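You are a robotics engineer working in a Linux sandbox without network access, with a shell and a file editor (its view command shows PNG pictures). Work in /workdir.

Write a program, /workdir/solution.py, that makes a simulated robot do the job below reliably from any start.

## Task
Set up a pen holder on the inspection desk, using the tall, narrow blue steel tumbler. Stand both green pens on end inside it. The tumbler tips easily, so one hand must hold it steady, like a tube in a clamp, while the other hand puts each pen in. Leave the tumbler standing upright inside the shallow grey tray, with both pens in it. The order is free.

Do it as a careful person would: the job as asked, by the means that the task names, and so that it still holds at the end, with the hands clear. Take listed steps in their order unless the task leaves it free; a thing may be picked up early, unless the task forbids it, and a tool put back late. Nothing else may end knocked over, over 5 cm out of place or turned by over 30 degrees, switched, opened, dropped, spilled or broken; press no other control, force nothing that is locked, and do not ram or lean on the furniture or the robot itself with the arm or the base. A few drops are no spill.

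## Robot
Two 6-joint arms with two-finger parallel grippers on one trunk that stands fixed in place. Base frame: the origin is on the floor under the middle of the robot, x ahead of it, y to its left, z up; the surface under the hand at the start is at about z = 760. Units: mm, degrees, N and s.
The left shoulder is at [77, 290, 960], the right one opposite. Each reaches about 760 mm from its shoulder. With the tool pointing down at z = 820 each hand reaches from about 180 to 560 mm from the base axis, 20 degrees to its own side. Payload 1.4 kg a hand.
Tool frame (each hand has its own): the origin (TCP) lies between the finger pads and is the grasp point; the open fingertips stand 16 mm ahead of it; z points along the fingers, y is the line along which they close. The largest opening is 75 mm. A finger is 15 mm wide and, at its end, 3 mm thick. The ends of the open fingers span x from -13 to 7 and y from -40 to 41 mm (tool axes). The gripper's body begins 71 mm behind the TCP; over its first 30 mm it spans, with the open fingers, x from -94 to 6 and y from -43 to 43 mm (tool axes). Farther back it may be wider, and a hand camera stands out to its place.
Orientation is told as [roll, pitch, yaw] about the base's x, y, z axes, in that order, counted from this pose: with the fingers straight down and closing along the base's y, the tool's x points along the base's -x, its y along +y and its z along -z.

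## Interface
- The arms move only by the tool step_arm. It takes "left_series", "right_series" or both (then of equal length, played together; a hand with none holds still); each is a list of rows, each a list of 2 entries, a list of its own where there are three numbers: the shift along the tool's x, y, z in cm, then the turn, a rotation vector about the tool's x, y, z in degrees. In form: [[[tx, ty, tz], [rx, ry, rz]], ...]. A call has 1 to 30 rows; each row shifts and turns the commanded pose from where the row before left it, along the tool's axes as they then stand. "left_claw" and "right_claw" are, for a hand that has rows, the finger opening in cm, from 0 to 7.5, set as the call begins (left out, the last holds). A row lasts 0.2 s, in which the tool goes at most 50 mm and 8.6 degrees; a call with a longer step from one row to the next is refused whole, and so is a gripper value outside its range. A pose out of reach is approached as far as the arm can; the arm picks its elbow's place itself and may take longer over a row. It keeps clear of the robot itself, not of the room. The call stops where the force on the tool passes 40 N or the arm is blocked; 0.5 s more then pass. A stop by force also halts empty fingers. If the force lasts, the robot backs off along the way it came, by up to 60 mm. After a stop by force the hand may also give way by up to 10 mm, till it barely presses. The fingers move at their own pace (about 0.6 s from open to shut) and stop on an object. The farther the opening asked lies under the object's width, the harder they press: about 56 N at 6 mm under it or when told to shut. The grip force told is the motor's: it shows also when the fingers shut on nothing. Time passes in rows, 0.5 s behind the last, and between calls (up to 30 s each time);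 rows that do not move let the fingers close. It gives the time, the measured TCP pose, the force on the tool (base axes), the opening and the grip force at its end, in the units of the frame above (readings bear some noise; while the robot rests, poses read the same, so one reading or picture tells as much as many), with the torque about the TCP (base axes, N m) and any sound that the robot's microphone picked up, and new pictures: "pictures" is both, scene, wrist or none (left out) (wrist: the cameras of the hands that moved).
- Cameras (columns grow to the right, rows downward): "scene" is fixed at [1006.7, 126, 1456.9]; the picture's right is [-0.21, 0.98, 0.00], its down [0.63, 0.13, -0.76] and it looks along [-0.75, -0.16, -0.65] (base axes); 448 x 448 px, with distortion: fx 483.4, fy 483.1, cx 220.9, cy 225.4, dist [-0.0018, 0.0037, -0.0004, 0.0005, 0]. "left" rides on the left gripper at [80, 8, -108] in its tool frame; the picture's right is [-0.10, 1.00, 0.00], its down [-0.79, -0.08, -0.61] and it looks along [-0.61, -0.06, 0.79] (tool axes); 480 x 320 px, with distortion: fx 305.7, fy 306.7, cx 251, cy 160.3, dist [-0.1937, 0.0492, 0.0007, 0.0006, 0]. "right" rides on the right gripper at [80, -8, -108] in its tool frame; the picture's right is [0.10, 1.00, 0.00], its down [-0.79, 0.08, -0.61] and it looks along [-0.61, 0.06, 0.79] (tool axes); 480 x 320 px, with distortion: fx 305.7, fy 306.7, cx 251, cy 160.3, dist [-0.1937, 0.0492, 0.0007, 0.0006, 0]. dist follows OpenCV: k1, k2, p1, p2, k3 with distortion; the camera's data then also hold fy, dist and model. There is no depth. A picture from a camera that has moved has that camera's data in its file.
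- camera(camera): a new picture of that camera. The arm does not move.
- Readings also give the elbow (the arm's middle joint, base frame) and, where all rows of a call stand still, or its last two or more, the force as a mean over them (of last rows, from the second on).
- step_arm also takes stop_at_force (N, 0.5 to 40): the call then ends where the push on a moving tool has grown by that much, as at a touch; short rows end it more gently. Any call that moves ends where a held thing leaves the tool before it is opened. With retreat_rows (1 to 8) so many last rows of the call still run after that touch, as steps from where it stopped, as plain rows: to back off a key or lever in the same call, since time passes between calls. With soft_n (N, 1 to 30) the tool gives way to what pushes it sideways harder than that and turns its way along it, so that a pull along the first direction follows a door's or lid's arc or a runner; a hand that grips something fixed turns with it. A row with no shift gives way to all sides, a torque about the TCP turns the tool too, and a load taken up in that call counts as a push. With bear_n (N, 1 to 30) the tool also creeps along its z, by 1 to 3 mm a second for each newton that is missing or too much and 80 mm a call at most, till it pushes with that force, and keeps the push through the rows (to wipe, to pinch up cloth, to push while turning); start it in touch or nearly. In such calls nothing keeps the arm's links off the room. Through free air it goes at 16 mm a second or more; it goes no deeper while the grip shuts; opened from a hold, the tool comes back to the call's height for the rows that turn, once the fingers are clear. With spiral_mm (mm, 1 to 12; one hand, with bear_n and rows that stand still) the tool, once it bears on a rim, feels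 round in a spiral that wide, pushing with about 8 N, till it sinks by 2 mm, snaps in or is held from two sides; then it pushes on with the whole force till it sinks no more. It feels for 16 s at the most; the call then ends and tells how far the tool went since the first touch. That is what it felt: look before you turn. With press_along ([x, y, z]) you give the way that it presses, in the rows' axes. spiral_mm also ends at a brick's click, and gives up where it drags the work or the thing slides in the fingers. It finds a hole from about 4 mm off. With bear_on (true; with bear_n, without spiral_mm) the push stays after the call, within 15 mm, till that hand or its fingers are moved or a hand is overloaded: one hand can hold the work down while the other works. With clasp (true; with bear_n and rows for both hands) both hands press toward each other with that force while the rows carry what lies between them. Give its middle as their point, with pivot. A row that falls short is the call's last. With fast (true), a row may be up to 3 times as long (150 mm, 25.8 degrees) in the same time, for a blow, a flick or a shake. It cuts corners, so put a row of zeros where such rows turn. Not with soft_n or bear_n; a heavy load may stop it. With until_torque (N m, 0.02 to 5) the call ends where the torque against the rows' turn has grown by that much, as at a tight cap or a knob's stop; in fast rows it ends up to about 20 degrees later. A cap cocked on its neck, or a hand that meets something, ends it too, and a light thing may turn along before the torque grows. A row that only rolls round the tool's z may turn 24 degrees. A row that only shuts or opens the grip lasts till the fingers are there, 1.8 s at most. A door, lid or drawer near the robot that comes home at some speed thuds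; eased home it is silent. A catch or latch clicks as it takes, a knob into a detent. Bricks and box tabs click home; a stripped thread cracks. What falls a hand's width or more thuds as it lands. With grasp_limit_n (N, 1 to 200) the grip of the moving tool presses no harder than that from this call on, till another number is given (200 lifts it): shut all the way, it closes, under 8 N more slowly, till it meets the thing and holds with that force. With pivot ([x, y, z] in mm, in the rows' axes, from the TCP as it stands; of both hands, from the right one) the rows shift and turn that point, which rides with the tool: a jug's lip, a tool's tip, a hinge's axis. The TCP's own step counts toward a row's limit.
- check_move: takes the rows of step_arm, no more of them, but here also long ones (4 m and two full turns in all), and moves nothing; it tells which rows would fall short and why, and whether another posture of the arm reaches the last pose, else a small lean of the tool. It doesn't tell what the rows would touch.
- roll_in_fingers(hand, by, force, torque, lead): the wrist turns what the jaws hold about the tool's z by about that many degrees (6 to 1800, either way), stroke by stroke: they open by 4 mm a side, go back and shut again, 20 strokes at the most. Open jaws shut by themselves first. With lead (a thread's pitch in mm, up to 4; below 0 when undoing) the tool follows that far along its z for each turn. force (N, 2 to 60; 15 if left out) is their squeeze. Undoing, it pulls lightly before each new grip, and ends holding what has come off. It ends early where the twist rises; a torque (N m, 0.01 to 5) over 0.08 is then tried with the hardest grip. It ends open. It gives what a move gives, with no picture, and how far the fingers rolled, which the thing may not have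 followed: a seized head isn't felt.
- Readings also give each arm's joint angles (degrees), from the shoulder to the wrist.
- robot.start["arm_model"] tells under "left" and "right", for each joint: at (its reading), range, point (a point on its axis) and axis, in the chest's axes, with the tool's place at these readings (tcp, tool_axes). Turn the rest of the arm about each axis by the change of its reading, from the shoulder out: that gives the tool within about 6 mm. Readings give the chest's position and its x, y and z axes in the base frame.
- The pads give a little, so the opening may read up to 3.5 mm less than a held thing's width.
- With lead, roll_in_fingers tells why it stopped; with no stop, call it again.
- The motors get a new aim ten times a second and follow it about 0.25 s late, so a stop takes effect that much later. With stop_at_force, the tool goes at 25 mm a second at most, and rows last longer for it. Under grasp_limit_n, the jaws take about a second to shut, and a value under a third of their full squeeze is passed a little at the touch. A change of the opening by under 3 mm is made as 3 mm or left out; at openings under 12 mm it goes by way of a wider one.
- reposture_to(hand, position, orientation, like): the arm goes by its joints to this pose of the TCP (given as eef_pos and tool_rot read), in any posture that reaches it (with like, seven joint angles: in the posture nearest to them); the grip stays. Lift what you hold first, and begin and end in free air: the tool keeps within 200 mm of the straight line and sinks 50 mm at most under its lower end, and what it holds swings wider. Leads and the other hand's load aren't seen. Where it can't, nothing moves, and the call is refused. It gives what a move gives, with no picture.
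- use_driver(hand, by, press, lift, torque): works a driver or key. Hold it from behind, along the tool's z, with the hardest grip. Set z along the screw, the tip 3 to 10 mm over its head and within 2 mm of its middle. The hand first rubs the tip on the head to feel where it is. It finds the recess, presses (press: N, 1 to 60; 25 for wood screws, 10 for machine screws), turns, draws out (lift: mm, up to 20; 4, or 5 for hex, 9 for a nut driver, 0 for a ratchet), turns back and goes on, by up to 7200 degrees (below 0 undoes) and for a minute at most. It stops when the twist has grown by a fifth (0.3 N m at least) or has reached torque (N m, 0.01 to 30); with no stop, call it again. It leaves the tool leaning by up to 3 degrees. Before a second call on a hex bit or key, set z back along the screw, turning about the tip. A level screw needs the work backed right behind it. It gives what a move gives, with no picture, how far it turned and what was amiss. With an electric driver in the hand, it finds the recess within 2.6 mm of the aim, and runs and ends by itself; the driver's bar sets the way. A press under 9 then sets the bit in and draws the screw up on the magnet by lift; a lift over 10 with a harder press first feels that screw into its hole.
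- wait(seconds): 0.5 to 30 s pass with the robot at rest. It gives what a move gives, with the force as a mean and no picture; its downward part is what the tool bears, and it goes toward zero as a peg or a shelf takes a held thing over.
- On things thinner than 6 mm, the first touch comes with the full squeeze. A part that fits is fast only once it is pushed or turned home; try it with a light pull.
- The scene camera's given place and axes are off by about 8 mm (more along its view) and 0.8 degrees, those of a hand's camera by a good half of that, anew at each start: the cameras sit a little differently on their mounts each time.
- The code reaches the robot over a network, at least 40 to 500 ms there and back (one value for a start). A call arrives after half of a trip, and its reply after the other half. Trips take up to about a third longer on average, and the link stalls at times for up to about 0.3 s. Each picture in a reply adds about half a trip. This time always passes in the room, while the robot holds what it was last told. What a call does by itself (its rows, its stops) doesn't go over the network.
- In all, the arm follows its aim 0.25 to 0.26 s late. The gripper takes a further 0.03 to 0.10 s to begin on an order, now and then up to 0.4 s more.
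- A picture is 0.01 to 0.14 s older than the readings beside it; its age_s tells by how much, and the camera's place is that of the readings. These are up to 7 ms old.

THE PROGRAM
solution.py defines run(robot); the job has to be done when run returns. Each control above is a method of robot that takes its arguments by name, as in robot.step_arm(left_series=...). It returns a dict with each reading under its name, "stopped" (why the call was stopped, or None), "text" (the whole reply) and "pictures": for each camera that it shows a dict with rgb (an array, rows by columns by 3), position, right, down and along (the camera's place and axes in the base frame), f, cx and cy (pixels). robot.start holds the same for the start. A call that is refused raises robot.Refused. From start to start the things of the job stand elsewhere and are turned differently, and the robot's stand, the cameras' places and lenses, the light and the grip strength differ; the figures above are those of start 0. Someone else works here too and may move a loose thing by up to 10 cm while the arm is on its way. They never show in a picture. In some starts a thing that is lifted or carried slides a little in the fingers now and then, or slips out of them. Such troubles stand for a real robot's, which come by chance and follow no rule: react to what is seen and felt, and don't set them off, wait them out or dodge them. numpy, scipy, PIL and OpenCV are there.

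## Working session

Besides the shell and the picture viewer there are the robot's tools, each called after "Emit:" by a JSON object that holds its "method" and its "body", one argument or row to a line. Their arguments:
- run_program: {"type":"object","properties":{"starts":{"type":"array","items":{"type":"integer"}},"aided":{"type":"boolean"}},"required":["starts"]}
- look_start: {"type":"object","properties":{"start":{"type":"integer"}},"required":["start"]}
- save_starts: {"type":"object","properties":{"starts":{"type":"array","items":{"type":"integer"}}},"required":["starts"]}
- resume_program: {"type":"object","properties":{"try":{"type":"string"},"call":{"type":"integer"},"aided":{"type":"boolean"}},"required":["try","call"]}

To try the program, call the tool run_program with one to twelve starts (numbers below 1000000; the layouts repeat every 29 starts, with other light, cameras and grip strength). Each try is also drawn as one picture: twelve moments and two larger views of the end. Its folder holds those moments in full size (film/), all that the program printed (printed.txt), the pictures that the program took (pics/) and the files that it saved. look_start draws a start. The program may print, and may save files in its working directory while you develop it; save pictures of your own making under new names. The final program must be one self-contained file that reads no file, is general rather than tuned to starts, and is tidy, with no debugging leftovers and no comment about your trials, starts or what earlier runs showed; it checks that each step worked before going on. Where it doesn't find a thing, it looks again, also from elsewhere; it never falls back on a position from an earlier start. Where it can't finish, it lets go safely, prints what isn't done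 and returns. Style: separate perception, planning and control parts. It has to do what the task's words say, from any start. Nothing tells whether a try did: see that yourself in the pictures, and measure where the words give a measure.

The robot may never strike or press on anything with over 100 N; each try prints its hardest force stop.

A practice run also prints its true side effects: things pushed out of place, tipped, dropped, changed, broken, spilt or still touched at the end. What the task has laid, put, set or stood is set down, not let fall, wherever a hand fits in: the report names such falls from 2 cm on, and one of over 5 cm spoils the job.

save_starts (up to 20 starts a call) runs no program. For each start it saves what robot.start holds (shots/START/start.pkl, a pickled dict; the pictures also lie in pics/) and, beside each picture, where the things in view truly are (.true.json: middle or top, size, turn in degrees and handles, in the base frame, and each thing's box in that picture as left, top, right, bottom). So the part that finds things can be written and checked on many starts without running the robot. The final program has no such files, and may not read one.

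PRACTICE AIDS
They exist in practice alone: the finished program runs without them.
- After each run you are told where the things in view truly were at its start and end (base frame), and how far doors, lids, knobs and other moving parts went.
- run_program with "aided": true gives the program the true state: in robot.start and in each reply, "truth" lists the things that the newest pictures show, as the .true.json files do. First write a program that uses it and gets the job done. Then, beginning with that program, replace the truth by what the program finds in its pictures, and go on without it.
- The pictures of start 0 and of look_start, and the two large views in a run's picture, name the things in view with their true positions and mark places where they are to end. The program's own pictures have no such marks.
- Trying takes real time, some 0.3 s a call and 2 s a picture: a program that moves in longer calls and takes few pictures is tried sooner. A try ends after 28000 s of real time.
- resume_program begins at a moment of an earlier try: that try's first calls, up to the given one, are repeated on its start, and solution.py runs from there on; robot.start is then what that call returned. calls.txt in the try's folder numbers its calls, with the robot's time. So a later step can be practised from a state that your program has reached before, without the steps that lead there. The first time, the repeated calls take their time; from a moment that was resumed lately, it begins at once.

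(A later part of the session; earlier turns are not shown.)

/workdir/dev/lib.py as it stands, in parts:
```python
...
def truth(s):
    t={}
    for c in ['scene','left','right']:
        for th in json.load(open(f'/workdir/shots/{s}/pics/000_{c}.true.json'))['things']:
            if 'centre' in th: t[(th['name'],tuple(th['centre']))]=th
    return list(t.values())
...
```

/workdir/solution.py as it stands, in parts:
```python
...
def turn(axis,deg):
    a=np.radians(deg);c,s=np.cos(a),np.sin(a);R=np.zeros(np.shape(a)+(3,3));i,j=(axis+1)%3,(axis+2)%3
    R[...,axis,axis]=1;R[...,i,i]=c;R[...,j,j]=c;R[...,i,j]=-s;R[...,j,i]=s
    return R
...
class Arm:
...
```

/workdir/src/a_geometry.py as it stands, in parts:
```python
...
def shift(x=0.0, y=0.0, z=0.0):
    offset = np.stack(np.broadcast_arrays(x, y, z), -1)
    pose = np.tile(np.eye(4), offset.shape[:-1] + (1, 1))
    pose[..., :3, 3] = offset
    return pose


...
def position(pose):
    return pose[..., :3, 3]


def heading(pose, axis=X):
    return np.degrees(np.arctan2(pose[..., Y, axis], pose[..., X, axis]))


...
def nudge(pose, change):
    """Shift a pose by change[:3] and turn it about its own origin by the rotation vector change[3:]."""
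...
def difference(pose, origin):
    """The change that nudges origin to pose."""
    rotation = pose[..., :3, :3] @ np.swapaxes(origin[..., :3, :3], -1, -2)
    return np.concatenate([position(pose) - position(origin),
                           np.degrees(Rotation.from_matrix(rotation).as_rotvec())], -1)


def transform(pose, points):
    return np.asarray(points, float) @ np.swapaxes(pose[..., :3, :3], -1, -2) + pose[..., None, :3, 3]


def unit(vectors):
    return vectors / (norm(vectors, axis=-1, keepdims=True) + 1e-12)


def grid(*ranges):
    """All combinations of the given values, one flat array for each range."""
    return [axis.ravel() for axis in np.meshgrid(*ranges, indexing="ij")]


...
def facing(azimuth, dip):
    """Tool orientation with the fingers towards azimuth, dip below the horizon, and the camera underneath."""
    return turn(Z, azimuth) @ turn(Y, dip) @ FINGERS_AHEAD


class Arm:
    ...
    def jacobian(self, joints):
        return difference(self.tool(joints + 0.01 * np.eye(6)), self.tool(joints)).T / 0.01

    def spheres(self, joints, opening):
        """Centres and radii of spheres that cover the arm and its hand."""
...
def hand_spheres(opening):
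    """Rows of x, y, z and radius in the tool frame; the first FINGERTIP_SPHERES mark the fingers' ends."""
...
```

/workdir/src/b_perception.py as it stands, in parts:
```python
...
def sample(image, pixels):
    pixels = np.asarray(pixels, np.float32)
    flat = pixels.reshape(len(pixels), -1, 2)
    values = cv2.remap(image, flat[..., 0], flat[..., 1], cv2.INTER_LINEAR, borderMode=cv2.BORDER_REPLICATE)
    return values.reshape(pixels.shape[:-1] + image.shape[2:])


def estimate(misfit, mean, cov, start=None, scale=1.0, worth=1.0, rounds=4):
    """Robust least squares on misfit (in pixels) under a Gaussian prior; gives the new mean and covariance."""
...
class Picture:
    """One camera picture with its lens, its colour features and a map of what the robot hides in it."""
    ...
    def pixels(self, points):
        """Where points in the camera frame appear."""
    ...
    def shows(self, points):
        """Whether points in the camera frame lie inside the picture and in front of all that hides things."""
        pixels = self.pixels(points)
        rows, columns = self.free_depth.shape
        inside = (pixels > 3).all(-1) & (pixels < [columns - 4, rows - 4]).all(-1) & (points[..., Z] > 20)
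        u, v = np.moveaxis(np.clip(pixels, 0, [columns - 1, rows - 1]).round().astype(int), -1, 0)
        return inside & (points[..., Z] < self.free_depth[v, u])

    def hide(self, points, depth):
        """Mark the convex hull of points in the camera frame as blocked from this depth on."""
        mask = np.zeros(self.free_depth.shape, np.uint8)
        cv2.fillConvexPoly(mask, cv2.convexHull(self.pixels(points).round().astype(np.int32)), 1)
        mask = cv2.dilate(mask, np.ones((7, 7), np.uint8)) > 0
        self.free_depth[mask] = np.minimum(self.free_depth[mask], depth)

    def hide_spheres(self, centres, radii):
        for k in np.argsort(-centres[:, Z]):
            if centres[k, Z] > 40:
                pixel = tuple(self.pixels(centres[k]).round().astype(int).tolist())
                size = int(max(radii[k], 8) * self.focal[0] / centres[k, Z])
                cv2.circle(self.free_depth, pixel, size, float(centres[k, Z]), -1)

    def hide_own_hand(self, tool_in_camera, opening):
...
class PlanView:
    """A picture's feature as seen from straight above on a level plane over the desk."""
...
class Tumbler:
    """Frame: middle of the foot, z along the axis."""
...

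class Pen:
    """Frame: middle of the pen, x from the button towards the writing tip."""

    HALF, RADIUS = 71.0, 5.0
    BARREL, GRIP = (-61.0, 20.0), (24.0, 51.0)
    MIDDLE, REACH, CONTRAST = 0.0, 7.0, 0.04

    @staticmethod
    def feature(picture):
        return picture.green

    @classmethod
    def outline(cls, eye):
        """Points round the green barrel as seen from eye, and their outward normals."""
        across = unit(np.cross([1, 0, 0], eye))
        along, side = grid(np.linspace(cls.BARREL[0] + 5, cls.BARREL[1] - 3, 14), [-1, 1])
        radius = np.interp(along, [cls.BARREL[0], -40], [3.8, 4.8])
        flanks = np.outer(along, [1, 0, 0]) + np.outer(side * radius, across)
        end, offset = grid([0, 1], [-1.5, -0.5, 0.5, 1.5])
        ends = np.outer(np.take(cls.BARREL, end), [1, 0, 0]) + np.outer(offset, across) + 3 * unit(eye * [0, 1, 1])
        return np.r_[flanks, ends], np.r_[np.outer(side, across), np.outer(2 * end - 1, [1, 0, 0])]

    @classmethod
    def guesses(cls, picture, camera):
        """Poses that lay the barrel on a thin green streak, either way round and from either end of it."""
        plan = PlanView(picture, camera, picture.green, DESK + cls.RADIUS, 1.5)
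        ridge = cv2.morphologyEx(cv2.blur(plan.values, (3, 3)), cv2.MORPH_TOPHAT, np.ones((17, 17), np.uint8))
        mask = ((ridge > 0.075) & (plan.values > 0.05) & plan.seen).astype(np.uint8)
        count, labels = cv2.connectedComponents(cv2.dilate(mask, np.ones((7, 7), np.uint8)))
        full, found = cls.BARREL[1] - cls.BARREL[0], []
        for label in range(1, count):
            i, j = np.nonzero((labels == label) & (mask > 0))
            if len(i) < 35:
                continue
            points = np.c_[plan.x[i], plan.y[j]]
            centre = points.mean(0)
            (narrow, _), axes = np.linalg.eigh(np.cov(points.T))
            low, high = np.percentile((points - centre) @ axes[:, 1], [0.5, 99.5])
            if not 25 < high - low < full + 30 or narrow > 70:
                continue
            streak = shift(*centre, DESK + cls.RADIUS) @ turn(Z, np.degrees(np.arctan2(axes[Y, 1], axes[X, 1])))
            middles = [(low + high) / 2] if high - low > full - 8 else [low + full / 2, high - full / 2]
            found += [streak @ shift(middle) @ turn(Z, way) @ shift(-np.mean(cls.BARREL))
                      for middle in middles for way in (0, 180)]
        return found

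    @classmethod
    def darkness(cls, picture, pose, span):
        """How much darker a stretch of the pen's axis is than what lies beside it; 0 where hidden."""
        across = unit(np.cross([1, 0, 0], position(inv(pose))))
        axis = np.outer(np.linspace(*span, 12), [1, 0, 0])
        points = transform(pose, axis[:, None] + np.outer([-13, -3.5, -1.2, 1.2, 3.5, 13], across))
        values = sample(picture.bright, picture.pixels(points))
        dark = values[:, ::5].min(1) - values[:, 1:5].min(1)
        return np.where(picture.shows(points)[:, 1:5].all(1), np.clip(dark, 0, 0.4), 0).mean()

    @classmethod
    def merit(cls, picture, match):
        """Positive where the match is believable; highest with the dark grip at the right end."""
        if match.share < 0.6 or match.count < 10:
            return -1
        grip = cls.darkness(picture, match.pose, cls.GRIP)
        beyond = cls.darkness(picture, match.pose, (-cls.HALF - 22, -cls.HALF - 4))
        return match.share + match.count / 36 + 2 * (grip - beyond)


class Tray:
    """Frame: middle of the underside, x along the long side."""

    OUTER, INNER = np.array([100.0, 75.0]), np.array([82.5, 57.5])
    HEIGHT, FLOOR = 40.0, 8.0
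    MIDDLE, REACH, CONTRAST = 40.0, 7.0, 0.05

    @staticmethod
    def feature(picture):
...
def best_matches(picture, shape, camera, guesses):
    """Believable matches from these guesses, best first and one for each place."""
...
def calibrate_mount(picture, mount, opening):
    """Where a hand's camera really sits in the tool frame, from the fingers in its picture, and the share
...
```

```bash
cd /workdir/src; python3 - <<'E'
s=open('b_perception.py').read()
a=s.index("class Pen:");b=s.index("class Tray:")
s=s[:a]+'''class Pen:
    """Frame: middle of the green barrel, x from the button towards the writing tip."""

    BUTTON, BARREL, GRIP, TIP, BALANCE = -50.5, 40.5, (44.0, 72.0), 91.5, 20.0
    RADIUS = 5.0
    MIDDLE, REACH, CONTRAST = 0.0, 7.0, 0.04

    @staticmethod
    def feature(picture):
        return picture.green

    @classmethod
    def outline(cls, eye):
        """Points round the green barrel as seen from eye, and their outward normals."""
        across = unit(np.cross([1, 0, 0], eye))
        along, side = grid(np.linspace(5 - cls.BARREL, cls.BARREL - 5, 14), [-1, 1])
        flanks = np.outer(along, [1, 0, 0]) + np.outer(side * 4.7, across)
        end, offset = grid([-1, 1], [-1.5, -0.5, 0.5, 1.5])
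        ends = np.outer(end * cls.BARREL, [1, 0, 0]) + np.outer(offset, across) + 3 * unit(eye * [0, 1, 1])
        return np.r_[flanks, ends], np.r_[np.outer(side, across), np.outer(end, [1, 0, 0])]

    @classmethod
    def guesses(cls, picture, camera):
        """Poses that lay the barrel on a thin green streak; from either end of it where it is short."""
        plan = PlanView(picture, camera, picture.green, DESK + cls.RADIUS, 1.5)
        ridge = cv2.morphologyEx(cv2.blur(plan.values, (3, 3)), cv2.MORPH_TOPHAT, np.ones((19, 19), np.uint8))
        mask = ((ridge > 0.075) & (plan.values > 0.05) & plan.seen).astype(np.uint8)
        count, labels = cv2.connectedComponents(cv2.dilate(mask, np.ones((7, 7), np.uint8)))
        found = []
        for label in range(1, count):
            i, j = np.nonzero((labels == label) & (mask > 0))
            if len(i) < 35:
                continue
            points = np.c_[plan.x[i], plan.y[j]]
            centre = points.mean(0)
            (width, length), axes = np.linalg.eigh(np.cov(points.T))
            low, high = np.percentile((points - centre) @ axes[:, 1], [0.5, 99.5])
            if not 25 < high - low < 2 * cls.BARREL + 30 or width > min(70, length / 3):
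                continue
            streak = shift(*centre, DESK + cls.RADIUS) @ turn(Z, np.degrees(np.arctan2(axes[Y, 1], axes[X, 1])))
            whole = high - low > 2 * cls.BARREL - 8
            found += [streak @ shift(x) for x in ([(low + high) / 2] if whole else [low + cls.BARREL, high - cls.BARREL])]
        return found

    @classmethod
    def merit(cls, picture, match):
        """Positive where the match is believable; higher is better."""
        axis = transform(match.pose, np.outer(np.linspace(-0.9, 0.9, 16), [cls.BARREL, 0, 0]))
        green = sample(picture.green, picture.pixels(axis)[:, None])[picture.shows(axis)]
        if match.count < 12 or len(green) < 4 or np.percentile(green, 70) < 0.08:
            return -1
        return match.share - 0.7

    @classmethod
    def pointing(cls, picture, pose):
        """Evidence that the dark grip lies on the barrel's +x side, negative for the other side."""
        across = unit(np.cross([1, 0, 0], position(inv(pose))))
        evidence = 0
        for way in (-1, 1):
            axis = np.outer(way * np.linspace(cls.GRIP[0] + 10, cls.GRIP[1], 10), [1, 0, 0])
            points = transform(pose, axis[:, None] + np.outer([-13, -3.5, -1.2, 1.2, 3.5, 13], across))
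            values = sample(picture.bright, picture.pixels(points))
            dark = np.clip(values[:, ::5].min(1) - values[:, 1:5].min(1), 0, 0.3)
            evidence += way * np.where(picture.shows(points)[:, 1:5].all(1), dark - 0.1, 0).mean()
        return evidence * picture.focal[0] / norm(position(pose))


'''+s[b:]
s+='''class Belief:
    """One Gaussian over the poses of the things, the scene camera's error and the arms' joint errors."""

    NAMES = HANDS + ("scene", "tumbler", "tray", "pen 1", "pen 2")
    RESTING = (60, 60, 0.5, 0.1, 0.1, 30)

    def __init__(self, arms):
        self.arms = arms
        self.blocks = {name: slice(6 * k, 6 * k + 6) for k, name in enumerate(self.NAMES)}
        self.mean, self.cov = np.zeros(6 * len(self.NAMES)), np.zeros((6 * len(self.NAMES),) * 2)
        self.anchors = {}
        self.widen("scene", np.diag([7, 7, 8, 0.7, 0.7, 0.7]) ** 2)
        for hand in HANDS:
            self.widen(hand, self.joint_spread(hand, 5, 2.8))

    def joint_spread(self, hand, mm, degrees):
        """Covariance of joint errors that put the tool off by this much in an ordinary posture."""
        factor = inv(self.arms[hand].jacobian(np.array([0, 15, 95, 60, 90, 0.0]))) * np.repeat([mm, degrees], 3)
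        return factor @ factor.T

    def widen(self, name, cov):
        self.cov[self.blocks[name], self.blocks[name]] += cov

    def error(self, name, state=None):
        return (self.mean if state is None else state)[self.blocks[name]]

    def pose(self, name, state=None):
        return nudge(self.anchors[name], self.error(name, state)) if name in self.anchors else None

    def put(self, name, pose, spread=RESTING):
        """Start afresh on a thing, unrelated to all that was known."""
        block = self.blocks[name]
        self.anchors[name] = pose
        self.mean[block] = self.cov[block] = self.cov[:, block] = 0
        self.widen(name, np.diag(spread) ** 2)

    def forget(self, name):
        self.anchors.pop(name, None)

    def fuse(self, name, picture, camera, match, gate=np.inf):
        """Take in a match of a thing; camera gives the camera's pose for a state. Refuses a match that
        surprises by more than gate."""
        def misfit(state):
            return match.misfit(picture, inv(camera(state)) @ self.pose(name, state))

        worth = min(1, 14 / match.count)
        rough, _ = estimate(misfit, self.mean, self.cov, scale=30, worth=900 * worth, rounds=2)
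        mean, cov = estimate(misfit, self.mean, self.cov, rough, worth=worth, rounds=2)
        step = mean - self.mean
        surprise = step @ np.linalg.solve(self.cov + 1e-6 * np.eye(len(step)), step) + worth * np.sum(misfit(mean) ** 2)
        print(f"      fuse {name} share {match.share:.2f}/{match.count} surprise {surprise:.0f}", "REFUSED" * int(surprise > gate))  #dbg
        if surprise > gate:
            return False
        self.mean, self.cov = mean, cov
        return True


'''
open('b_perception.py','w').write(s)
E
cat > c_planning.py <<'E'
# ======================================================================================
# Planning
# ======================================================================================

Posture = namedtuple("Posture", "joints opening")


def box_gap(points, low, high):
    beyond = np.maximum(low - points, points - high)
    return norm(np.maximum(beyond, 0), axis=-1) + np.minimum(beyond.max(-1), 0)


def cylinder_gap(points, radius, height):
    flat = np.stack([norm(points[..., :2], axis=-1), points[..., Z]], -1)
    return box_gap(flat, [-radius, 0], [radius, height])


def load_spheres(shape, grip):
    """Spheres in the tool frame that cover a held thing; grip is its pose in the tool frame."""
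    if shape is Pen:
        centres, radius = np.outer(np.linspace(0, Pen.TIP - 5, 6), [1, 0, 0]), Pen.RADIUS
    else:
        centres, radius = np.outer(np.linspace(Tumbler.RADIUS, 145, 4), [0, 0, 1]), Tumbler.RADIUS
    return np.c_[transform(grip, centres), np.full(len(centres), radius)]


def between(start, end, shares):
    """Poses on the straight way from start to end."""
    change = difference(end, start)
    return np.array([nudge(start, share * change) for share in shares])


class Room(namedtuple("Room", "arms errors postures tumbler tray pens back")):
    """A snapshot of all that an arm has to keep clear of. Other things may stand beyond x = back."""

    def holding(self, hand, joints, opening):
        return self._replace(postures={**self.postures, hand: Posture(joints, opening)})

    def slack(self, hand, joints):
        arm = self.arms[hand]
        return np.minimum(arm.slack(joints - self.errors[hand]), arm.slack(joints) + 6)

    def clearance(self, hand, joints, opening, load=None, touching=()):
        """Smallest gap round the arm for each set of joint angles. The fingers and the load may touch
        the obstacles named in touching."""
        joints = np.nan_to_num(joints)
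        arm = self.arms[hand]
        centres, radii = arm.spheres(joints, opening)
        in_hand = np.arange(len(radii)) < len(hand_spheres(opening))
        may_touch = np.arange(len(radii)) < 4 * len(FINGER)
        if load is not None:
            centres = np.concatenate([centres, transform(arm.tool(joints), load[:, :3])], -2)
            radii = np.r_[radii, load[:, 3]]
            in_hand, may_touch = (np.r_[mask, np.ones(len(load), bool)] for mask in (in_hand, may_touch))
        height = centres[..., Z] - DESK
        gaps = {"desk": height,
                "back": np.where(centres[..., X] > self.back, (height - centres[..., X] + self.back) / 1.2, 1e3),
                "beam": box_gap(centres, [-150, -400, 790], [135, 400, 895]),
                "pole": norm(centres[..., :2], axis=-1) - 45,
                "shoulder": np.where(in_hand, cylinder_gap(centres - arm.base + [0, 0, 70], 60, 130), 1e3)}
        if self.tumbler is not None:
            gaps["tumbler"] = cylinder_gap(transform(inv(self.tumbler), centres), Tumbler.RADIUS, Tumbler.HEIGHT)
        if self.tray is not None:
            gaps["tray"] = box_gap(transform(inv(self.tray), centres), [*-Tray.OUTER, 0], [*Tray.OUTER, Tray.HEIGHT])
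        for name, pen in self.pens.items():
            gaps[name] = box_gap(transform(inv(pen), centres), [Pen.BUTTON, -5, -5], [Pen.TIP, 5, 5])
        other = HANDS[hand == "left"]
        others, sizes = self.arms[other].spheres(*self.postures[other])
        squares = np.sum(centres ** 2, -1)[..., None] + np.sum(others ** 2, -1) - 2 * centres @ others.T
        gaps["arm"] = (np.sqrt(np.maximum(squares, 0)) - sizes).min(-1) - 8
        return np.min([np.where(may_touch & (name in touching), 1e3, gap - radii).min(-1)
                       for name, gap in gaps.items()], 0)

    def rate(self, hand, poses, opening, load=None, touching=()):
        """Joint angles for stacks of poses (candidate, stage), and for each candidate the least joint
        slack and the least clearance over its stages."""
        joints = self.arms[hand].joints(poses)
        slack = self.slack(hand, joints).min(-1)
        gap = np.full(len(poses), -99.0)
        if (slack > 0).any():
            gap[slack > 0] = self.clearance(hand, joints[slack > 0], opening, load, touching).min(-1)
        return joints, slack, gap

    def route(self, hand, goal, opening, load=None):
        """Joint angles along a short way to goal that keeps clear of everything; None if there is none."""
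        start = self.postures[hand].joints
        ends = self.clearance(hand, np.array([start, goal]), opening, load)
        share = np.linspace(0, 1, 31)[:, None]
        chance = np.random.default_rng(0)
        bends = np.r_[np.zeros((1, 2, 6)), chance.normal(size=(500, 2, 6)) * np.geomspace(6, 70, 500)[:, None, None]]
        bends[:, 1] = 0.7 * bends[:, 0] + 0.6 * bends[:, 1]
        limits = Arm.LIMITS + self.errors[hand][:, None] + [3, -3]
        best, best_excess = None, -15
        for batch in np.array_split(bends, 25):
            inner = np.clip(start + np.array([[1 / 3], [2 / 3]]) * (goal - start) + batch, *limits.T)
            paths = ((1 - share) ** 3 * start + 3 * (1 - share) ** 2 * share * inner[:, :1]
                     + 3 * (1 - share) * share ** 2 * inner[:, 1:] + share ** 3 * goal)
            tips = position(self.arms[hand].tool(paths))
            wanted = np.minimum(35, np.minimum(ends[0] - 1 + 0.15 * norm(tips - tips[:, :1], axis=-1),
                                               ends[1] - 1 + 0.15 * norm(tips - tips[:, -1:], axis=-1)))
            gaps = self.clearance(hand, paths, opening, load)
            excess = np.where((gaps > np.minimum(wanted, 8)).all(1), (gaps - wanted).min(1), -99)
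            if (excess >= 0).any():
                return paths[np.argmax(excess >= 0)]
            if excess.max() > best_excess:
                best, best_excess = paths[np.argmax(excess)], excess.max()
        return best


def choose(slack, gap, cost=0.0, least_slack=3.0, least_gap=8.0):
    """Index and score of the best candidate: room in the joints and round the arm, less a cost."""
    score = np.where((slack > least_slack) & (gap > least_gap),
                     -60 / np.maximum(slack, 1) - 120 / np.maximum(gap, 1) - cost, -np.inf)
    best = int(np.argmax(score))
    return (best, score[best]) if np.isfinite(score[best]) else (None, -np.inf)


# ---- The tumbler is held from the side, just under its shoulder.

SIDE_DIP, SIDE_HEIGHT, SIDE_DEPTH = 8.0, 128.0, 4.0
WIDE = 75.0


def side_grasp(tumbler, azimuth, standoff=0.0):
    return (shift(*position(tumbler)) @ turn(Z, azimuth) @ shift(SIDE_DEPTH - standoff, 0, SIDE_HEIGHT)
            @ facing(0, SIDE_DIP))


# ---- A pen is held near one end, leaning so that the fingertips can follow it into the mouth.

PEN_DIP, PEN_OPENING = 123.0, 36.0


def pen_grasp(along, way, dip, roll=0.0):
    """Tool pose in the pen's frame: the TCP over x = along, the camera's side towards way * x, the
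    fingertips on the desk."""
    tool = turn(X, roll) @ facing(90 + 90 * np.asarray(way), dip)
    tips = transform(tool, hand_spheres(2 * Pen.RADIUS)[:FINGERTIP_SPHERES, :3])
    below = np.radians(dip - 90)
    aside = np.sin(np.radians(roll)) * (FINGER[0, 0] * np.cos(below) - Pen.RADIUS)
    return shift(along, -aside, -Pen.RADIUS - tips[..., Z].min(-1)) @ tool


E
cat > d_control.py <<'E'
# ======================================================================================
# Control
# ======================================================================================

class Stuck(Exception):
    """A step could not be done."""


class Body:
    """Moves the arms and keeps the latest readings. Poses given and returned are true poses: the readings
    corrected by the believed joint errors."""

    def __init__(self, robot):
        self.robot, self.reading = robot, robot.start
        self.arms = {hand: Arm(hand, robot.start["chest position"]) for hand in HANDS}
        self.belief = Belief(self.arms)
        self.aims = {hand: self.read_pose(hand) for hand in HANDS}

    def read_pose(self, hand):
        pose = shift(*self.reading[hand + "_eef_pos"])
        pose[:3, :3] = Rotation.from_euler("xyz", self.reading[hand + "_tool_rot"], degrees=True).as_matrix()
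        return pose @ turn(Y, 180)

    def read_joints(self, hand):
        joints = self.arms[hand].joints(self.read_pose(hand))
        told = np.delete(self.reading[hand + "_joint angles"], 2)
        return joints if np.abs(joints - told).max() < 2 else told

    def joints(self, hand):
        return self.read_joints(hand) + self.belief.error(hand)

    def tool(self, hand):
        return self.arms[hand].tool(self.joints(hand))

    def opening(self, hand):
        return self.reading[hand + "_grip_width"]

    def force(self, hand):
        return np.array(self.reading.get(hand + "_mean force", self.reading[hand + "_wrist_force"]))

    def step(self, hand, aims, opening=None, **options):
        """Play aims for the readings as rows; False where the robot ended the call early."""
        if opening is not None:
            options[hand + "_claw"] = opening / 10
        before = self.read_joints(hand)
        aims = np.array(aims)
        steps = difference(inv(np.r_[[self.aims[hand]], aims[:-1]]) @ aims, np.eye(4))
        rows = [[(step[:3] / 10).tolist(), step[3:].tolist()] for step in steps]
        self.reading = self.robot.step_arm(**{hand + "_series": rows}, **options)
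        done = not self.reading["stopped"] and not any("out of reach" in key for key in self.reading)
        self.aims[hand] = aims[-1] if done and "bear_n" not in options else self.read_pose(hand)
        moved = min(1, 0.03 + np.abs(self.read_joints(hand) - before).max() / 60)
        self.belief.widen(hand, moved * self.belief.joint_spread(hand, 2.5, 0.7))
        return done

    def follow(self, hand, path, pace=30.0, rest=1, pictures=False, **options):
        """Move along true joint angles, easing in and out, at up to pace mm a row."""
        arm = self.arms[hand]
        path = np.r_[[self.joints(hand)], path] - self.belief.error(hand)
        poses = arm.tool(path)
        steps = difference(poses[1:], poses[:-1])
        lengths = np.maximum(norm(steps[:, :3], axis=1) / pace, norm(steps[:, 3:], axis=1) / min(6, pace / 3))
        ends = np.r_[0, np.cumsum(lengths + 1e-6)]
        speeds = np.ones(int(ends[-1]) + 2)
        speeds[[0, -1]] = 0.5
        marks = np.cumsum(speeds) / speeds.sum() * ends[-1]
        lead = difference(self.aims[hand], poses[0])
        aims = [nudge(pose, lead) for pose in arm.tool(np.stack([np.interp(marks, ends, q) for q in path.T], -1))]
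        aims += aims[-1:] * rest
        for first in range(0, len(aims), 30):
            last = first + 30 >= len(aims)
            if not self.step(hand, aims[first:first + 30], **options, **({"pictures": pictures} if pictures and last else {})):
                return False
        return True

    def slide(self, hand, target, pace=15.0, **options):
        """Move the tool straight to a pose."""
        path = self.arms[hand].joints(between(self.tool(hand), target, np.linspace(0.1, 1, 10)))
        if np.isnan(path).any():
            raise Stuck(f"the {hand} hand cannot reach")
        return self.follow(hand, path, pace, **options)

    def settle(self, hand, target, mm=1.0, degrees=0.8, tries=4):
        """Work the soft joints closer to a pose that they have nearly reached."""
        for _ in range(tries):
            error = difference(target, self.tool(hand))
            print("      settle", error)  #dbg
            if norm(error[:3]) < mm and norm(error[3:]) < degrees:
                return True
            self.slide(hand, target)
        print("      settle end", difference(target, self.tool(hand)))  #dbg
        return False

    def grip(self, hand, opening, rest=4, **options):
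        return self.step(hand, [self.aims[hand]] * rest, opening, **options)


E
cat > /workdir/dev/harness.py <<'E'
import pickle, time as _time
np.set_printoptions(precision=1,suppress=True,linewidth=220)
class Recorder:
    def __init__(s,robot): s.r=robot;s.start=robot.start;s.Refused=robot.Refused;s.log=[('start',{},robot.start)]
    def __getattr__(s,name):
        def call(**kw):
            r=getattr(s.r,name)(**kw);s.log.append((name,kw,r))
            if name=='step_arm':
                h='left' if 'left_series' in kw else 'right'
                ex={k:v for k,v in r.items() if not k.startswith(('left_','right_','chest','text','pictures','truth')) and 'joints allow' not in k and k!='t' and v is not None}
                print(f"    #{len(s.log)-1} {h[0]} n{len(kw[h+'_series'])}",{k:v for k,v in kw.items() if 'series' not in k} or '','t',r['t'],r[h+'_eef_pos'],'F',r.get(h+'_mean force',r[h+'_wrist_force']),'w',r[h+'_grip_width'],r[h+'_finger_force'],ex or '')
            else: print(f"    #{len(s.log)-1} {name}",kw)
            return r
        return call
_run=run
def run(robot):
    rec=Recorder(robot)
    try: _run(rec)
    finally: pickle.dump(rec.log,open('log.pkl','wb'));print('cpu',_time.process_time())
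E
cat > /workdir/build.py <<'E'
import sys,glob
mode=sys.argv[1]
parts=sorted(glob.glob('/workdir/src/[a-e]_*.py'))
s=''.join(open(f).read() for f in parts)
if mode=='final':
    s=''.join(l for l in s.splitlines(True) if not l.rstrip().endswith('#dbg')).rstrip()+'\n'
else:
    for f in sys.argv[2:]: s+=open('/workdir/dev/'+f).read()
    s+=open('/workdir/dev/harness.py').read()
compile(s,'solution.py','exec');open('/workdir/solution.py','w').write(s);print(len(s.splitlines()),'lines')
E
```

```text
(no output)
```

```bash
cd /workdir; ls -la src dev/harness.py build.py; wc -l src/*; tail -5 src/d_control.py; grep -n "^class \|^def " src/b_perception.py src/c_planning.py
```

```text
-rw-r--r-- 1 agent agent  459 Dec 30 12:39 build.py
-rw-r--r-- 1 agent agent 1123 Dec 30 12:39 dev/harness.py

src:
total 56
drwxr-xr-x 2 agent agent  4096 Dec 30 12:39 .
drwxr-xr-x 8 agent agent  4096 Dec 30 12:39 ..
-rw-r--r-- 1 agent agent  6972 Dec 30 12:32 a_geometry.py
-rw-r--r-- 1 agent agent 24432 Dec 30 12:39 b_perception.py
-rw-r--r-- 1 agent agent  7320 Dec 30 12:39 c_planning.py
-rw-r--r-- 1 agent agent  4593 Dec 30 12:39 d_control.py
  168 src/a_geometry.py
  482 src/b_perception.py
  143 src/c_planning.py
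   97 src/d_control.py
  890 total

    def grip(self, hand, opening, rest=4, **options):
        return self.step(hand, [self.aims[hand]] * rest, opening, **options)


src/b_perception.py:5:def sample(image, pixels):
src/b_perception.py:12:def estimate(misfit, mean, cov, start=None, scale=1.0, worth=1.0, rounds=4):
src/b_perception.py:25:class Picture:
src/b_perception.py:85:class PlanView:
src/b_perception.py:97:def peaks(score, count, apart):
src/b_perception.py:106:class Match(namedtuple("Match", "pose points pixels normals share count")):
src/b_perception.py:114:def find_edges(picture, feature, points, outward, reach):
src/b_perception.py:132:def fit_shape(picture, shape, guess, spread=(20, 4)):
src/b_perception.py:159:class Tumbler:
src/b_perception.py:220:class Pen:
src/b_perception.py:287:class Tray:
src/b_perception.py:355:def best_matches(picture, shape, camera, guesses):
src/b_perception.py:366:def overlap(picture, match, other):
src/b_perception.py:372:def finger_outline(opening):
src/b_perception.py:391:def calibrate_mount(picture, mount, opening):
src/b_perception.py:426:class Belief:
src/c_planning.py:8:def box_gap(points, low, high):
src/c_planning.py:13:def cylinder_gap(points, radius, height):
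src/c_planning.py:18:def load_spheres(shape, grip):
src/c_planning.py:27:def between(start, end, shares):
src/c_planning.py:33:class Room(namedtuple("Room", "arms errors postures tumbler tray pens back")):
src/c_planning.py:110:def choose(slack, gap, cost=0.0, least_slack=3.0, least_gap=8.0):
src/c_planning.py:124:def side_grasp(tumbler, azimuth, standoff=0.0):
src/c_planning.py:134:def pen_grasp(along, way, dip, roll=0.0):
```

```bash
cd /workdir/src; python3 - <<'E'
s=open('d_control.py').read()
s=s.replace("rest=1, pictures=False, **options","rest=1, **options")
a=s.index("        for first in range(0, len(aims), 30):");b=s.index("    def slide(")
s=s[:a]+'''        return all(self.step(hand, aims[first:first + 30], **options) for first in range(0, len(aims), 30))

'''+s[b:]
s+='''PENS = ("pen 1", "pen 2")
View = namedtuple("View", "source picture camera")


class Eyes:
    """Takes pictures and keeps the belief up to date with what they show."""

    def __init__(self, body):
        self.body, self.belief = body, body.belief
        self.told_mounts, self.mounts, self.pointing = {}, {}, {}
        for hand in HANDS:
            picture = Picture(body.robot.start["pictures"][hand])
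            self.told_mounts[hand] = inv(body.read_pose(hand)) @ picture.pose
            self.mounts[hand], share = calibrate_mount(picture, self.told_mounts[hand], body.opening(hand))
            print("  mount", hand, difference(self.mounts[hand], self.told_mounts[hand]), share)  #dbg

    def view(self, source, data=None):
        body, belief = self.body, self.belief
        picture = Picture(data or body.robot.camera(camera=source)["pictures"][source])
        if source == "scene":
            def camera(state=None):
                return nudge(picture.pose, belief.error("scene", state))
        else:
            arm, mount = body.arms[source], self.mounts[source]
            joints = arm.joints(picture.pose @ inv(self.told_mounts[source]))
            joints = body.read_joints(source) if np.isnan(joints).any() else joints
            picture.hide_own_hand(inv(mount), body.opening(source))

            def camera(state=None):
                return arm.tool(joints + belief.error(source, state)) @ mount
        for hand in HANDS:
            if hand != source:
                centres, radii = body.arms[hand].spheres(body.joints(hand), body.opening(hand))
                picture.hide_spheres(transform(inv(camera()), centres), radii)
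        return View(source, picture, camera)

    def fuse(self, view, name, match, gate):
        """Take in a match, turned by its shape's symmetry to agree with the believed pose."""
        angle = heading(inv(view.camera() @ match.pose) @ self.belief.pose(name))
        spin = turn(Z, angle if name == "tumbler" else 180 * round(angle / 180))
        match = match._replace(pose=match.pose @ spin, points=transform(inv(spin), match.points))
        return self.belief.fuse(name, view.picture, view.camera, match, gate)

    def adopt(self, view, name, match, height):
        """Begin anew on a thing where a match shows it, its frame resting at this height."""
        camera = view.camera()
        seen = camera @ match.pose
        sight = position(seen) - position(camera)
        place = position(seen) + sight * np.clip((height - seen[Z, 3]) / sight[Z], -0.1, 0.1)
        before = self.belief.anchors.get(name), self.belief.mean.copy(), self.belief.cov.copy()
        self.belief.put(name, shift(place[X], place[Y], height) @ turn(Z, heading(seen)))
        print("      adopt", name, place)  #dbg
        if self.fuse(view, name, match, 40):
            return True
        self.belief.anchors[name], self.belief.mean, self.belief.cov = before
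        if before[0] is None:
            self.belief.forget(name)
        return False

    def find(self, view, name, shape, height=DESK):
        """Look for the tumbler or the tray: first where it is believed to be, then all over the desk."""
        picture, camera = view.picture, view.camera()
        believed = self.belief.pose(name)
        if believed is not None:
            matches = best_matches(picture, shape, camera, [believed])
            if matches and matches[0].share > 0.8 and self.fuse(view, name, matches[0], 25):
                return True
        for match in best_matches(picture, shape, camera, shape.guesses(picture, camera)):
            if believed is not None and self.fuse(view, name, match, 25):
                return True
            if match.share > 0.72 and self.adopt(view, name, match, height):
                return True
        return False

    def hide_tumbler(self, view):
        tumbler = self.belief.pose("tumbler")
        if tumbler is not None:
            pose = inv(view.camera()) @ tumbler
            points = transform(pose, Tumbler.outline(position(inv(pose)))[0])
            if len(points) and points[:, Z].min() > 20:
                view.picture.hide(points, points[:, Z].mean())

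    def find_pens(self, view, names=PENS):
        """Match the pens in a picture to these names; gives the names that were seen."""
        picture, seen = view.picture, []
        matches = best_matches(picture, Pen, view.camera(), Pen.guesses(picture, view.camera()))
        strangers = []
        for match in matches:
            place = position(view.camera() @ match.pose)
            known = sorted((norm(position(self.belief.pose(name)) - place), name)
                           for name in names if name not in seen and name in self.belief.anchors)
            if known and known[0][0] < 70 and self.fuse(view, known[0][1], match, 25):
                seen.append(known[0][1])
                self.weigh_pointing(view, known[0][1])
            else:
                strangers.append(match)
        for match in strangers:
            place = position(view.camera() @ match.pose)
            free = sorted((norm(position(self.belief.pose(name)) - place) if name in self.belief.anchors else 60, name)
                          for name in names if name not in seen)
            if free and free[0][0] < 160 and match.count > 20 and self.adopt(view, free[0][1], match, DESK + Pen.RADIUS):
                seen.append(free[0][1])
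                self.pointing[free[0][1]] = 0
                self.weigh_pointing(view, free[0][1])
        return seen

    def weigh_pointing(self, view, name):
        self.pointing[name] += Pen.pointing(view.picture, inv(view.camera()) @ self.belief.pose(name))
        if self.pointing[name] < 0:
            self.pointing[name] *= -1
            self.belief.anchors[name] = self.belief.anchors[name] @ turn(Z, 180)

    def survey(self, view):
        self.find(view, "tumbler", Tumbler)
        self.hide_tumbler(view)
        self.find(view, "tray", Tray)
        self.find_pens(view)


'''
open('d_control.py','w').write(s)
E
cat > /workdir/dev/p4.py <<'E'
exec(open('/workdir/dev/lib.py').read())
import io,contextlib
class R: pass
for s in range(40):
    r=R();r.start=pickle.load(open(f'/workdir/shots/{s}/start.pkl','rb'));th=truth(s)
    f=io.StringIO()
    with contextlib.redirect_stdout(f):
        b=Body(r);e=Eyes(b)
        for c in('scene','left','right'): e.survey(e.view(c,r.start['pictures'][c]))
    out=[]
    for n,N in(('tumbler','steel tumbler'),('tray','sample tray'),('pen 1','pen'),('pen 2','pen')):
        P=b.belief.pose(n)
        if P is None: out.append(n+' NONE');continue
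        if N=='pen': P=P@shift(20.5)
        t=min([t for t in th if t['name']==N],key=lambda t:norm(np.array(t['centre'][:2])-P[:2,3]));per=360 if N=='pen' else 180
        out.append(f"{n} {P[:2,3]-t['centre'][:2]}"+('' if n=='tumbler' else f" {(heading(P)-t['yaw']+per/2)%per-per/2:.0f}d"))
    print(s,' | '.join(out),{k:round(v,2) for k,v in e.pointing.items()},[l.strip() for l in f.getvalue().splitlines() if 'REF' in l])
E
python3 /workdir/dev/p4.py
```

```text
0 tumbler [1.7 6.8] | tray [3.6 4.7] -0d | pen 1 [-2.2  6.8] -1d | pen 2 [1.3 4.6] -2d {'pen 1': np.float64(0.24), 'pen 2': np.float64(0.3)} []
1 tumbler [-2.9  0.6] | tray [-0.4 -2.4] 0d | pen 1 [-4.4  3.4] -0d | pen 2 [-5.8  1. ] -0d {'pen 1': np.float64(0.22), 'pen 2': np.float64(0.36)} []
2 tumbler [3.4 0.9] | tray [ 0.1 -0.2] 0d | pen 1 [-2.2 -0.3] -0d | pen 2 [-0.4  0.3] -0d {'pen 1': np.float64(0.33), 'pen 2': np.float64(0.4)} []
3 tumbler [4.4 2.1] | tray [1. 1.] 1d | pen 1 [3.3 1.7] -0d | pen 2 [ 4.6 -0.5] 0d {'pen 1': np.float64(0.43), 'pen 2': np.float64(0.22)} ['fuse tray share 0.71/30 surprise 44538 REFUSED']
4 tumbler [-5.  -3.4] | tray [-4.4 -4.2] 0d | pen 1 [-3.9 -2. ] -0d | pen 2 [-4.  -2.9] -1d {'pen 1': np.float64(0.47), 'pen 2': np.float64(0.34)} ['fuse tray share 0.82/36 surprise 35 REFUSED']
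5 tumbler [ 7.7 -6.8] | tray [ 7.8 -4.3] -0d | pen 1 [ 6.6 -4.6] -0d | pen 2 [ 4.6 -6.6] -0d {'pen 1': np.float64(0.61), 'pen 2': np.float64(0.47)} ['fuse tray share 1.00/49 surprise 41 REFUSED', 'fuse tray share 1.00/49 surprise 40 REFUSED']
6 tumbler [-9.8 -1. ] | tray [-14.    1.3] 2d | pen 1 [-6.7  4. ] 1d | pen 2 [-11.2  -0.5] 2d {'pen 1': np.float64(0.26), 'pen 2': np.float64(0.29)} []
7 tumbler [5.6 0.3] | tray [ 2.8 -9.3] 2d | pen 1 [3.6 0.6] -0d | pen 2 [ 3.8 -1.8] -1d {'pen 1': np.float64(0.57), 'pen 2': np.float64(0.31)} ['fuse tray share 0.82/42 surprise 64 REFUSED', 'fuse tray share 0.90/45 surprise 28 REFUSED']
8 tumbler [3.1 0.4] | tray [-2.3 -7.1] 1d | pen 1 [ 6.4 -1.6] 1d | pen 2 [ 5.8 -0.2] -1d {'pen 1': np.float64(0.22), 'pen 2': np.float64(0.3)} []
9 tumbler [-2.2  9.2] | tray [ 0.1 12.6] -1d | pen 1 [-5.7 10.6] -2d | pen 2 [-3.6  6.8] -1d {'pen 1': np.float64(0.31), 'pen 2': np.float64(0.4)} []
10 tumbler [-3.8 -6.8] | tray [-7.8 -8.9] -0d | pen 1 [-4.8 -5.4] -1d | pen 2 [-7.  -4.5] -1d {'pen 1': np.float64(0.12), 'pen 2': np.float64(0.27)} []
11 tumbler [-3.7  1.1] | tray [-1.6  0. ] -0d | pen 1 [-4.1  2.3] -0d | pen 2 [-2.4  1.6] 0d {'pen 1': np.float64(0.29), 'pen 2': np.float64(0.55)} []
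12 tumbler [-1.4 -6. ] | tray [-0.8 -5.6] 0d | pen 1 [-0.5 -4.6] 0d | pen 2 [ 0.9 -6.5] 0d {'pen 1': np.float64(0.44), 'pen 2': np.float64(0.43)} []
13 tumbler [0.6 0.1] | tray [0.1 3. ] 1d | pen 1 [2.7 1.8] -1d | pen 2 [2.8 1.5] -0d {'pen 1': np.float64(0.43), 'pen 2': np.float64(0.41)} []
14 tumbler [-3.2 -4. ] | tray [ -2.1 -11.4] 1d | pen 1 [-1.8 -3.8] 1d | pen 2 [-2.1 -0.8] -0d {'pen 1': np.float64(0.59), 'pen 2': np.float64(0.43)} ['fuse tray share 0.95/36 surprise 26 REFUSED', 'fuse tray share 1.00/41 surprise 27 REFUSED']
15 tumbler [-2.1 -6.9] | tray [ -3.4 -12.1] -1d | pen 1 [-4.3 -4.2] 0d | pen 2 [-2.  -5.8] 1d {'pen 1': np.float64(0.26), 'pen 2': np.float64(0.24)} []
16 tumbler [13.3  1.7] | tray [16.9  0.1] 2d | pen 1 [12.2  1.4] 0d | pen 2 [13.6  2.1] -2d {'pen 1': np.float64(0.41), 'pen 2': np.float64(0.36)} []
17 tumbler [-10.   -6.6] | tray [-3.4 -7.1] -1d | pen 1 [-6.7 -4.8] 0d | pen 2 [-10.6  -3.1] 0d {'pen 1': np.float64(0.22), 'pen 2': np.float64(0.35)} []
18 tumbler [-3.2  0.2] | tray [-16.8 -66. ] -86d | pen 1 [-3.9  0.4] -1d | pen 2 [-4.  -0.4] -1d {'pen 1': np.float64(0.4), 'pen 2': np.float64(0.3)} ['fuse tray share 0.79/31 surprise 22125 REFUSED']
19 tumbler [ 9.  -1.9] | tray [ 13.5 -23.3] 4d | pen 1 [1.6 0.7] -0d | pen 2 [5.4 2.7] -1d {'pen 1': np.float64(0.26), 'pen 2': np.float64(0.33)} ['fuse tray share 0.67/31 surprise 880 REFUSED']
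20 tumbler [0.6 1.2] | tray [-0.6  5. ] 1d | pen 1 [-0.6  3.5] 1d | pen 2 [-5.9  0.3] 2d {'pen 1': np.float64(0.19), 'pen 2': np.float64(0.32)} ['fuse pen 2 share 0.89/32 surprise 27 REFUSED']
21 tumbler [ 7.9 -8.6] | tray NONE | pen 1 [ 6.1 -9.4] -3d | pen 2 [ 16.9 -61.9] 1d {'pen 1': np.float64(0.13), 'pen 2': np.float64(0.09)} []
22 tumbler [-3.  -9.2] | tray [ -3.9 -10.7] 0d | pen 1 [ -2.6 -10. ] 0d | pen 2 [-3.  -7.9] -0d {'pen 1': np.float64(0.28), 'pen 2': np.float64(0.48)} []
23 tumbler [0.8 4.4] | tray [0.9 2.3] 0d | pen 1 [3.4 5.1] -1d | pen 2 [0.7 3.9] -0d {'pen 1': np.float64(0.37), 'pen 2': np.float64(0.25)} ['fuse tray share 0.82/31 surprise 206 REFUSED']
24 tumbler [2.9 5.1] | tray [0.9 1.4] -1d | pen 1 [2.4 4.5] -1d | pen 2 [-0.8  7.7] -1d {'pen 1': np.float64(0.27), 'pen 2': np.float64(0.19)} []
25 tumbler [1.6 8.2] | tray [1.4 4.6] 1d | pen 1 [4.1 9.9] 0d | pen 2 [3.9 9.9] -1d {'pen 1': np.float64(0.52), 'pen 2': np.float64(0.05)} []
26 tumbler [2.  0.7] | tray [ 0.6 -1.2] 0d | pen 1 [0.9 1.1] 0d | pen 2 [ 1.1 -0.4] 1d {'pen 1': np.float64(0.46), 'pen 2': np.float64(0.57)} []
27 tumbler [ 3.5 -2.2] | tray [2.4 1.5] -1d | pen 1 [ 2.5 -1.5] -0d | pen 2 [-0.9  1. ] -1d {'pen 1': np.float64(0.21), 'pen 2': np.float64(0.4)} []
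28 tumbler [-2.1  0.1] | tray [-0.2  0.9] -1d | pen 1 [-3.4  2.4] -1d | pen 2 [-3.   2.3] -1d {'pen 1': np.float64(0.58), 'pen 2': np.float64(0.41)} []
29 tumbler [-1.1  1.4] | tray [-0.1 -0.9] -0d | pen 1 [-6.1  1.9] -0d | pen 2 [-2.7 -0.4] -2d {'pen 1': np.float64(0.47), 'pen 2': np.float64(0.15)} ['fuse tray share 0.63/32 surprise 700016 REFUSED']
30 tumbler [ 2.2 -2.2] | tray [ 3.6 -8.5] 0d | pen 1 [-0.1  0.9] -0d | pen 2 [-2.7 -1.1] -1d {'pen 1': np.float64(0.23), 'pen 2': np.float64(0.29)} []
31 tumbler [-1.3 -0.8] | tray [-1.4 -0.3] 3d | pen 1 [-2.3 -0.7] 1d | pen 2 [0.9 1.4] 2d {'pen 1': np.float64(0.32), 'pen 2': np.float64(0.33)} []
32 tumbler [-2.1  2.8] | tray [-4.4  0.8] 1d | pen 1 [-5.6 -0.1] -1d | pen 2 [-9.3  1.2] -1d {'pen 1': np.float64(0.26), 'pen 2': np.float64(0.02)} []
33 tumbler [-2.1  0.4] | tray [-0.2 -0.8] -0d | pen 1 [-1.1  1.7] -0d | pen 2 [-1.9  0.9] -0d {'pen 1': np.float64(0.39), 'pen 2': np.float64(0.32)} []
34 tumbler [ 6.7 -5.4] | tray [ 6.8 -4.7] -1d | pen 1 [ 6.6 -3. ] -1d | pen 2 [ 5.2 -6.1] 0d {'pen 1': np.float64(0.43), 'pen 2': np.float64(0.49)} ['fuse tray share 0.70/31 surprise 26833 REFUSED']
35 tumbler [ 1.8 -0.8] | tray [ 5.4 -2.4] -1d | pen 1 [-5.6 -1.2] -1d | pen 2 [-0.9 -4.4] -0d {'pen 1': np.float64(0.31), 'pen 2': np.float64(0.28)} []
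36 tumbler [-2.5  1.3] | tray [-4.9 11.2] 0d | pen 1 [-4.2 -5.7] 1d | pen 2 [-4.6 -4. ] -0d {'pen 1': np.float64(0.28), 'pen 2': np.float64(0.26)} []
37 tumbler [4.8 3.6] | tray [0.1 1.7] 1d | pen 1 [-3.7  2.4] 0d | pen 2 [1.6 1.2] 1d {'pen 1': np.float64(0.44), 'pen 2': np.float64(0.27)} []
38 tumbler [2.7 7.9] | tray [4.4 7. ] -0d | pen 1 [ 1.8 10.3] -1d | pen 2 [3.  6.9] -1d {'pen 1': np.float64(0.32), 'pen 2': np.float64(0.36)} []
39 tumbler [ 2.8 -3.1] | tray [-0.9 -7.1] 0d | pen 1 [ 1.1 -4.1] -0d | pen 2 [ 0.6 -4.3] -1d {'pen 1': np.float64(0.27), 'pen 2': np.float64(0.19)} []
```

```bash
cd /workdir/src; cat >> c_planning.py <<'E'
Plan = namedtuple("Plan", "score joints choice")


def best_plan(room, hand, poses, choices, opening, cost=0.0, load=None, touching=(), least_gap=8.0):
    """The best of several candidates, each a stack of tool poses; None if none is feasible."""
    joints, slack, gap = room.rate(hand, poses, opening, load, touching)
    best, score = choose(slack, gap, cost, least_gap=least_gap)
    return None if best is None else Plan(score, joints[best], [values[best] for values in choices])


def plan_view(room, hand, target, opening, depression=(35, 50, 65), distance=(240, 290, 350), azimuth=None):
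    """A posture, above the tumbler's rim, from which the hand's camera sees a point beyond the fingers."""
    azimuth, depression, distance = grid(np.arange(-120, 121, 15) if azimuth is None else azimuth, depression, distance)
    sight = turn(Z, azimuth) @ turn(Y, depression)
    poses = shift(*(target - distance[:, None] * sight[:, :3, X]).T) @ facing(azimuth, depression + 27) @ shift(*-HAND_CAMERA)
    travel = np.abs(room.arms[hand].joints(poses) - room.postures[hand].joints).max(-1)
    low = np.where(poses[:, Z, 3] < DESK + Tumbler.HEIGHT + 35, np.inf, 0)
    return best_plan(room, hand, poses[:, None], [azimuth], opening, np.nan_to_num(travel) / 15 + distance / 60 + low,
                     least_gap=25)


def plan_side_grasp(room, hand, azimuth):
    poses = side_grasp(room.tumbler, azimuth[:, None], np.array([62.0, 0]))
    return best_plan(room, hand, poses, [azimuth], WIDE, touching=("tumbler",))


PEN_OVERHANG, PEN_HOVER = 14.0, 55.0


def plan_pen_grasp(room, name):
    way, dip, roll = grid([1, -1], [PEN_DIP, PEN_DIP - 6], [-8, 0, 8])
    along = np.where(way > 0, Pen.BUTTON + PEN_OVERHANG, Pen.TIP - PEN_OVERHANG - 8)
    poses = shift(z=np.array([PEN_HOVER, 0])) @ (room.pens[name] @ pen_grasp(along, way, dip, roll))[:, None]
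    cost = 4 * (way < 0) + (PEN_DIP - dip) / 2 + abs(roll) / 3
    return best_plan(room, "right", poses, [along, way, dip, roll], PEN_OPENING, cost, touching=("desk", name))


def insertion(tumbler, grip, azimuth):
    """Tool poses that take a pen down into the tumbler: beside it, over it, half in, and home. grip is
    the pose of the pen in the tool frame, turned so that x points to the free end."""
    front = np.array([FINGER_EDGE, 0, FINGER[0, 0]])
    direction = grip[:3, X] * [1, 0, 1]
    dip = np.degrees(np.arctan2(direction[Z], direction[X]))
    ends = transform(grip, [[Pen.BUTTON, 0, 0], [Pen.TIP, 0, 0], [-Pen.BUTTON, 0, 0], [-Pen.TIP, 0, 0]])
    return dip, front, ends


E
cat > /workdir/dev/exp4.py <<'E'
def run(robot):
    body=Body(robot);eyes=Eyes(body);B=body.belief
    for c in('scene','left','right'): eyes.survey(eyes.view(c,robot.start['pictures'][c]))
    def room():
        return Room(body.arms,{h:B.error(h) for h in HANDS},{h:Posture(body.joints(h),body.opening(h)) for h in HANDS},B.pose('tumbler'),B.pose('tray'),{n:B.pose(n) for n in PENS if n in B.anchors},600)
    def go(h,q,w,load=None):
        p=room().route(h,q,w,load);assert p is not None;body.follow(h,p[1:],opening=w)
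    def err(h): print('  err',h,difference(body.tool(h),body.read_pose(h)))
    T=B.pose('tumbler')
    pl=plan_side_grasp(room(),'left',np.arange(-85,-60,5.));az=pl.choice[0];print(pl)
    v=plan_view(room(),'left',position(T)+[0,0,110],WIDE,(25,35,45),azimuth=az+np.arange(-30,31,10));print(v)
    go('left',v.joints[0],WIDE);eyes.survey(eyes.view('left'));err('left')
    go('left',body.arms['left'].joints(side_grasp(B.pose('tumbler'),az,62)),WIDE)
    for d in(62,40,0):
        body.settle('left',side_grasp(B.pose('tumbler'),az,d));eyes.find(eyes.view('left'),'tumbler',Tumbler);err('left')
        print('  tumbler in tool',difference(side_grasp(B.pose('tumbler'),az,d),body.tool('left')))
    body.grip('left',0,6,grasp_limit_n=30);eyes.find(eyes.view('left'),'tumbler',Tumbler);eyes.survey(eyes.view('scene'))
    for name in PENS:
        pl=plan_pen_grasp(room(),name);print(name,B.pose(name)[:3,3],pl)
        if pl is None: continue
        g=pen_grasp(*pl.choice)
        go('right',pl.joints[0],PEN_OPENING)
        for h in(PEN_HOVER,16):
            body.settle('right',shift(z=h)@B.pose(name)@g,2,1.5);eyes.find_pens(eyes.view('right'),[name]);err('right')
        body.settle('right',shift(z=8)@B.pose(name)@g)
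        down=body.tool('right')[Z,:3]*-1
        body.step('right',[body.aims['right']]*6,bear_n=2,press_along=down.tolist())
        print('  touch',difference(B.pose(name)@g,body.tool('right')));eyes.view('right')
        body.grip('right',0,4);eyes.view('right')
        grip=inv(body.tool('right'))@B.pose(name);B.forget(name)
        if pl.choice[1]<0: grip=grip@turn(Z,180)@shift(-41)
        print(grip)
        body.slide('right',shift(z=60)@body.tool('right'));eyes.view('right')
        load=load_spheres(Pen,grip)
        # pen frame at its top end
        top=grip@shift(Pen.BUTTON);front=transform(inv(top),[[FINGER_EDGE,0,16]])[0];print('front',front)
        def ins(az,back,depth,tilt):
            return shift(*position(B.pose('tumbler')))@turn(Z,az)@shift(-back,0,180-depth)@turn(Y,90+tilt)@shift(-front[X])@inv(top)
        A=np.arange(20,121,5.);poses=np.array([[ins(a,110,-25,0),ins(a,110,-125,0),ins(a,0,-125,0),ins(a,0,-25,6),ins(a,-6,22,12)] for a in A])
        pl=best_plan(room(),'right',poses,[A],10,load=load,touching=('tumbler',));print(pl);a=pl.choice[0]
        go('right',pl.joints[0],0,load);body.settle('right',ins(a,110,-25,0),2,1.5);eyes.find(eyes.view('right'),'tumbler',Tumbler);err('right')
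        body.slide('right',ins(a,110,-125,0));body.slide('right',ins(a,0,-125,0));body.settle('right',ins(a,0,-125,0),2,1.5);eyes.view('scene')
        body.slide('right',ins(a,0,-25,6),stop_at_force=12);eyes.find(eyes.view('right'),'tumbler',Tumbler);err('right')
        body.settle('right',ins(a,0,-12,10));eyes.find(eyes.view('right'),'tumbler',Tumbler)
        body.slide('right',ins(a,-6,22,12),stop_at_force=10);body.settle('right',ins(a,-6,22,12),tries=1);eyes.view('right');eyes.view('scene')
        body.grip('right',18,4);eyes.view('right')
        body.slide('right',ins(a,20,-50,12));eyes.view('right')
    body.grip('left',WIDE,4);body.slide('left',side_grasp(B.pose('tumbler'),az,70))
E
cd /workdir; python3 build.py dev exp4.py
```

```text
1119 lines
```

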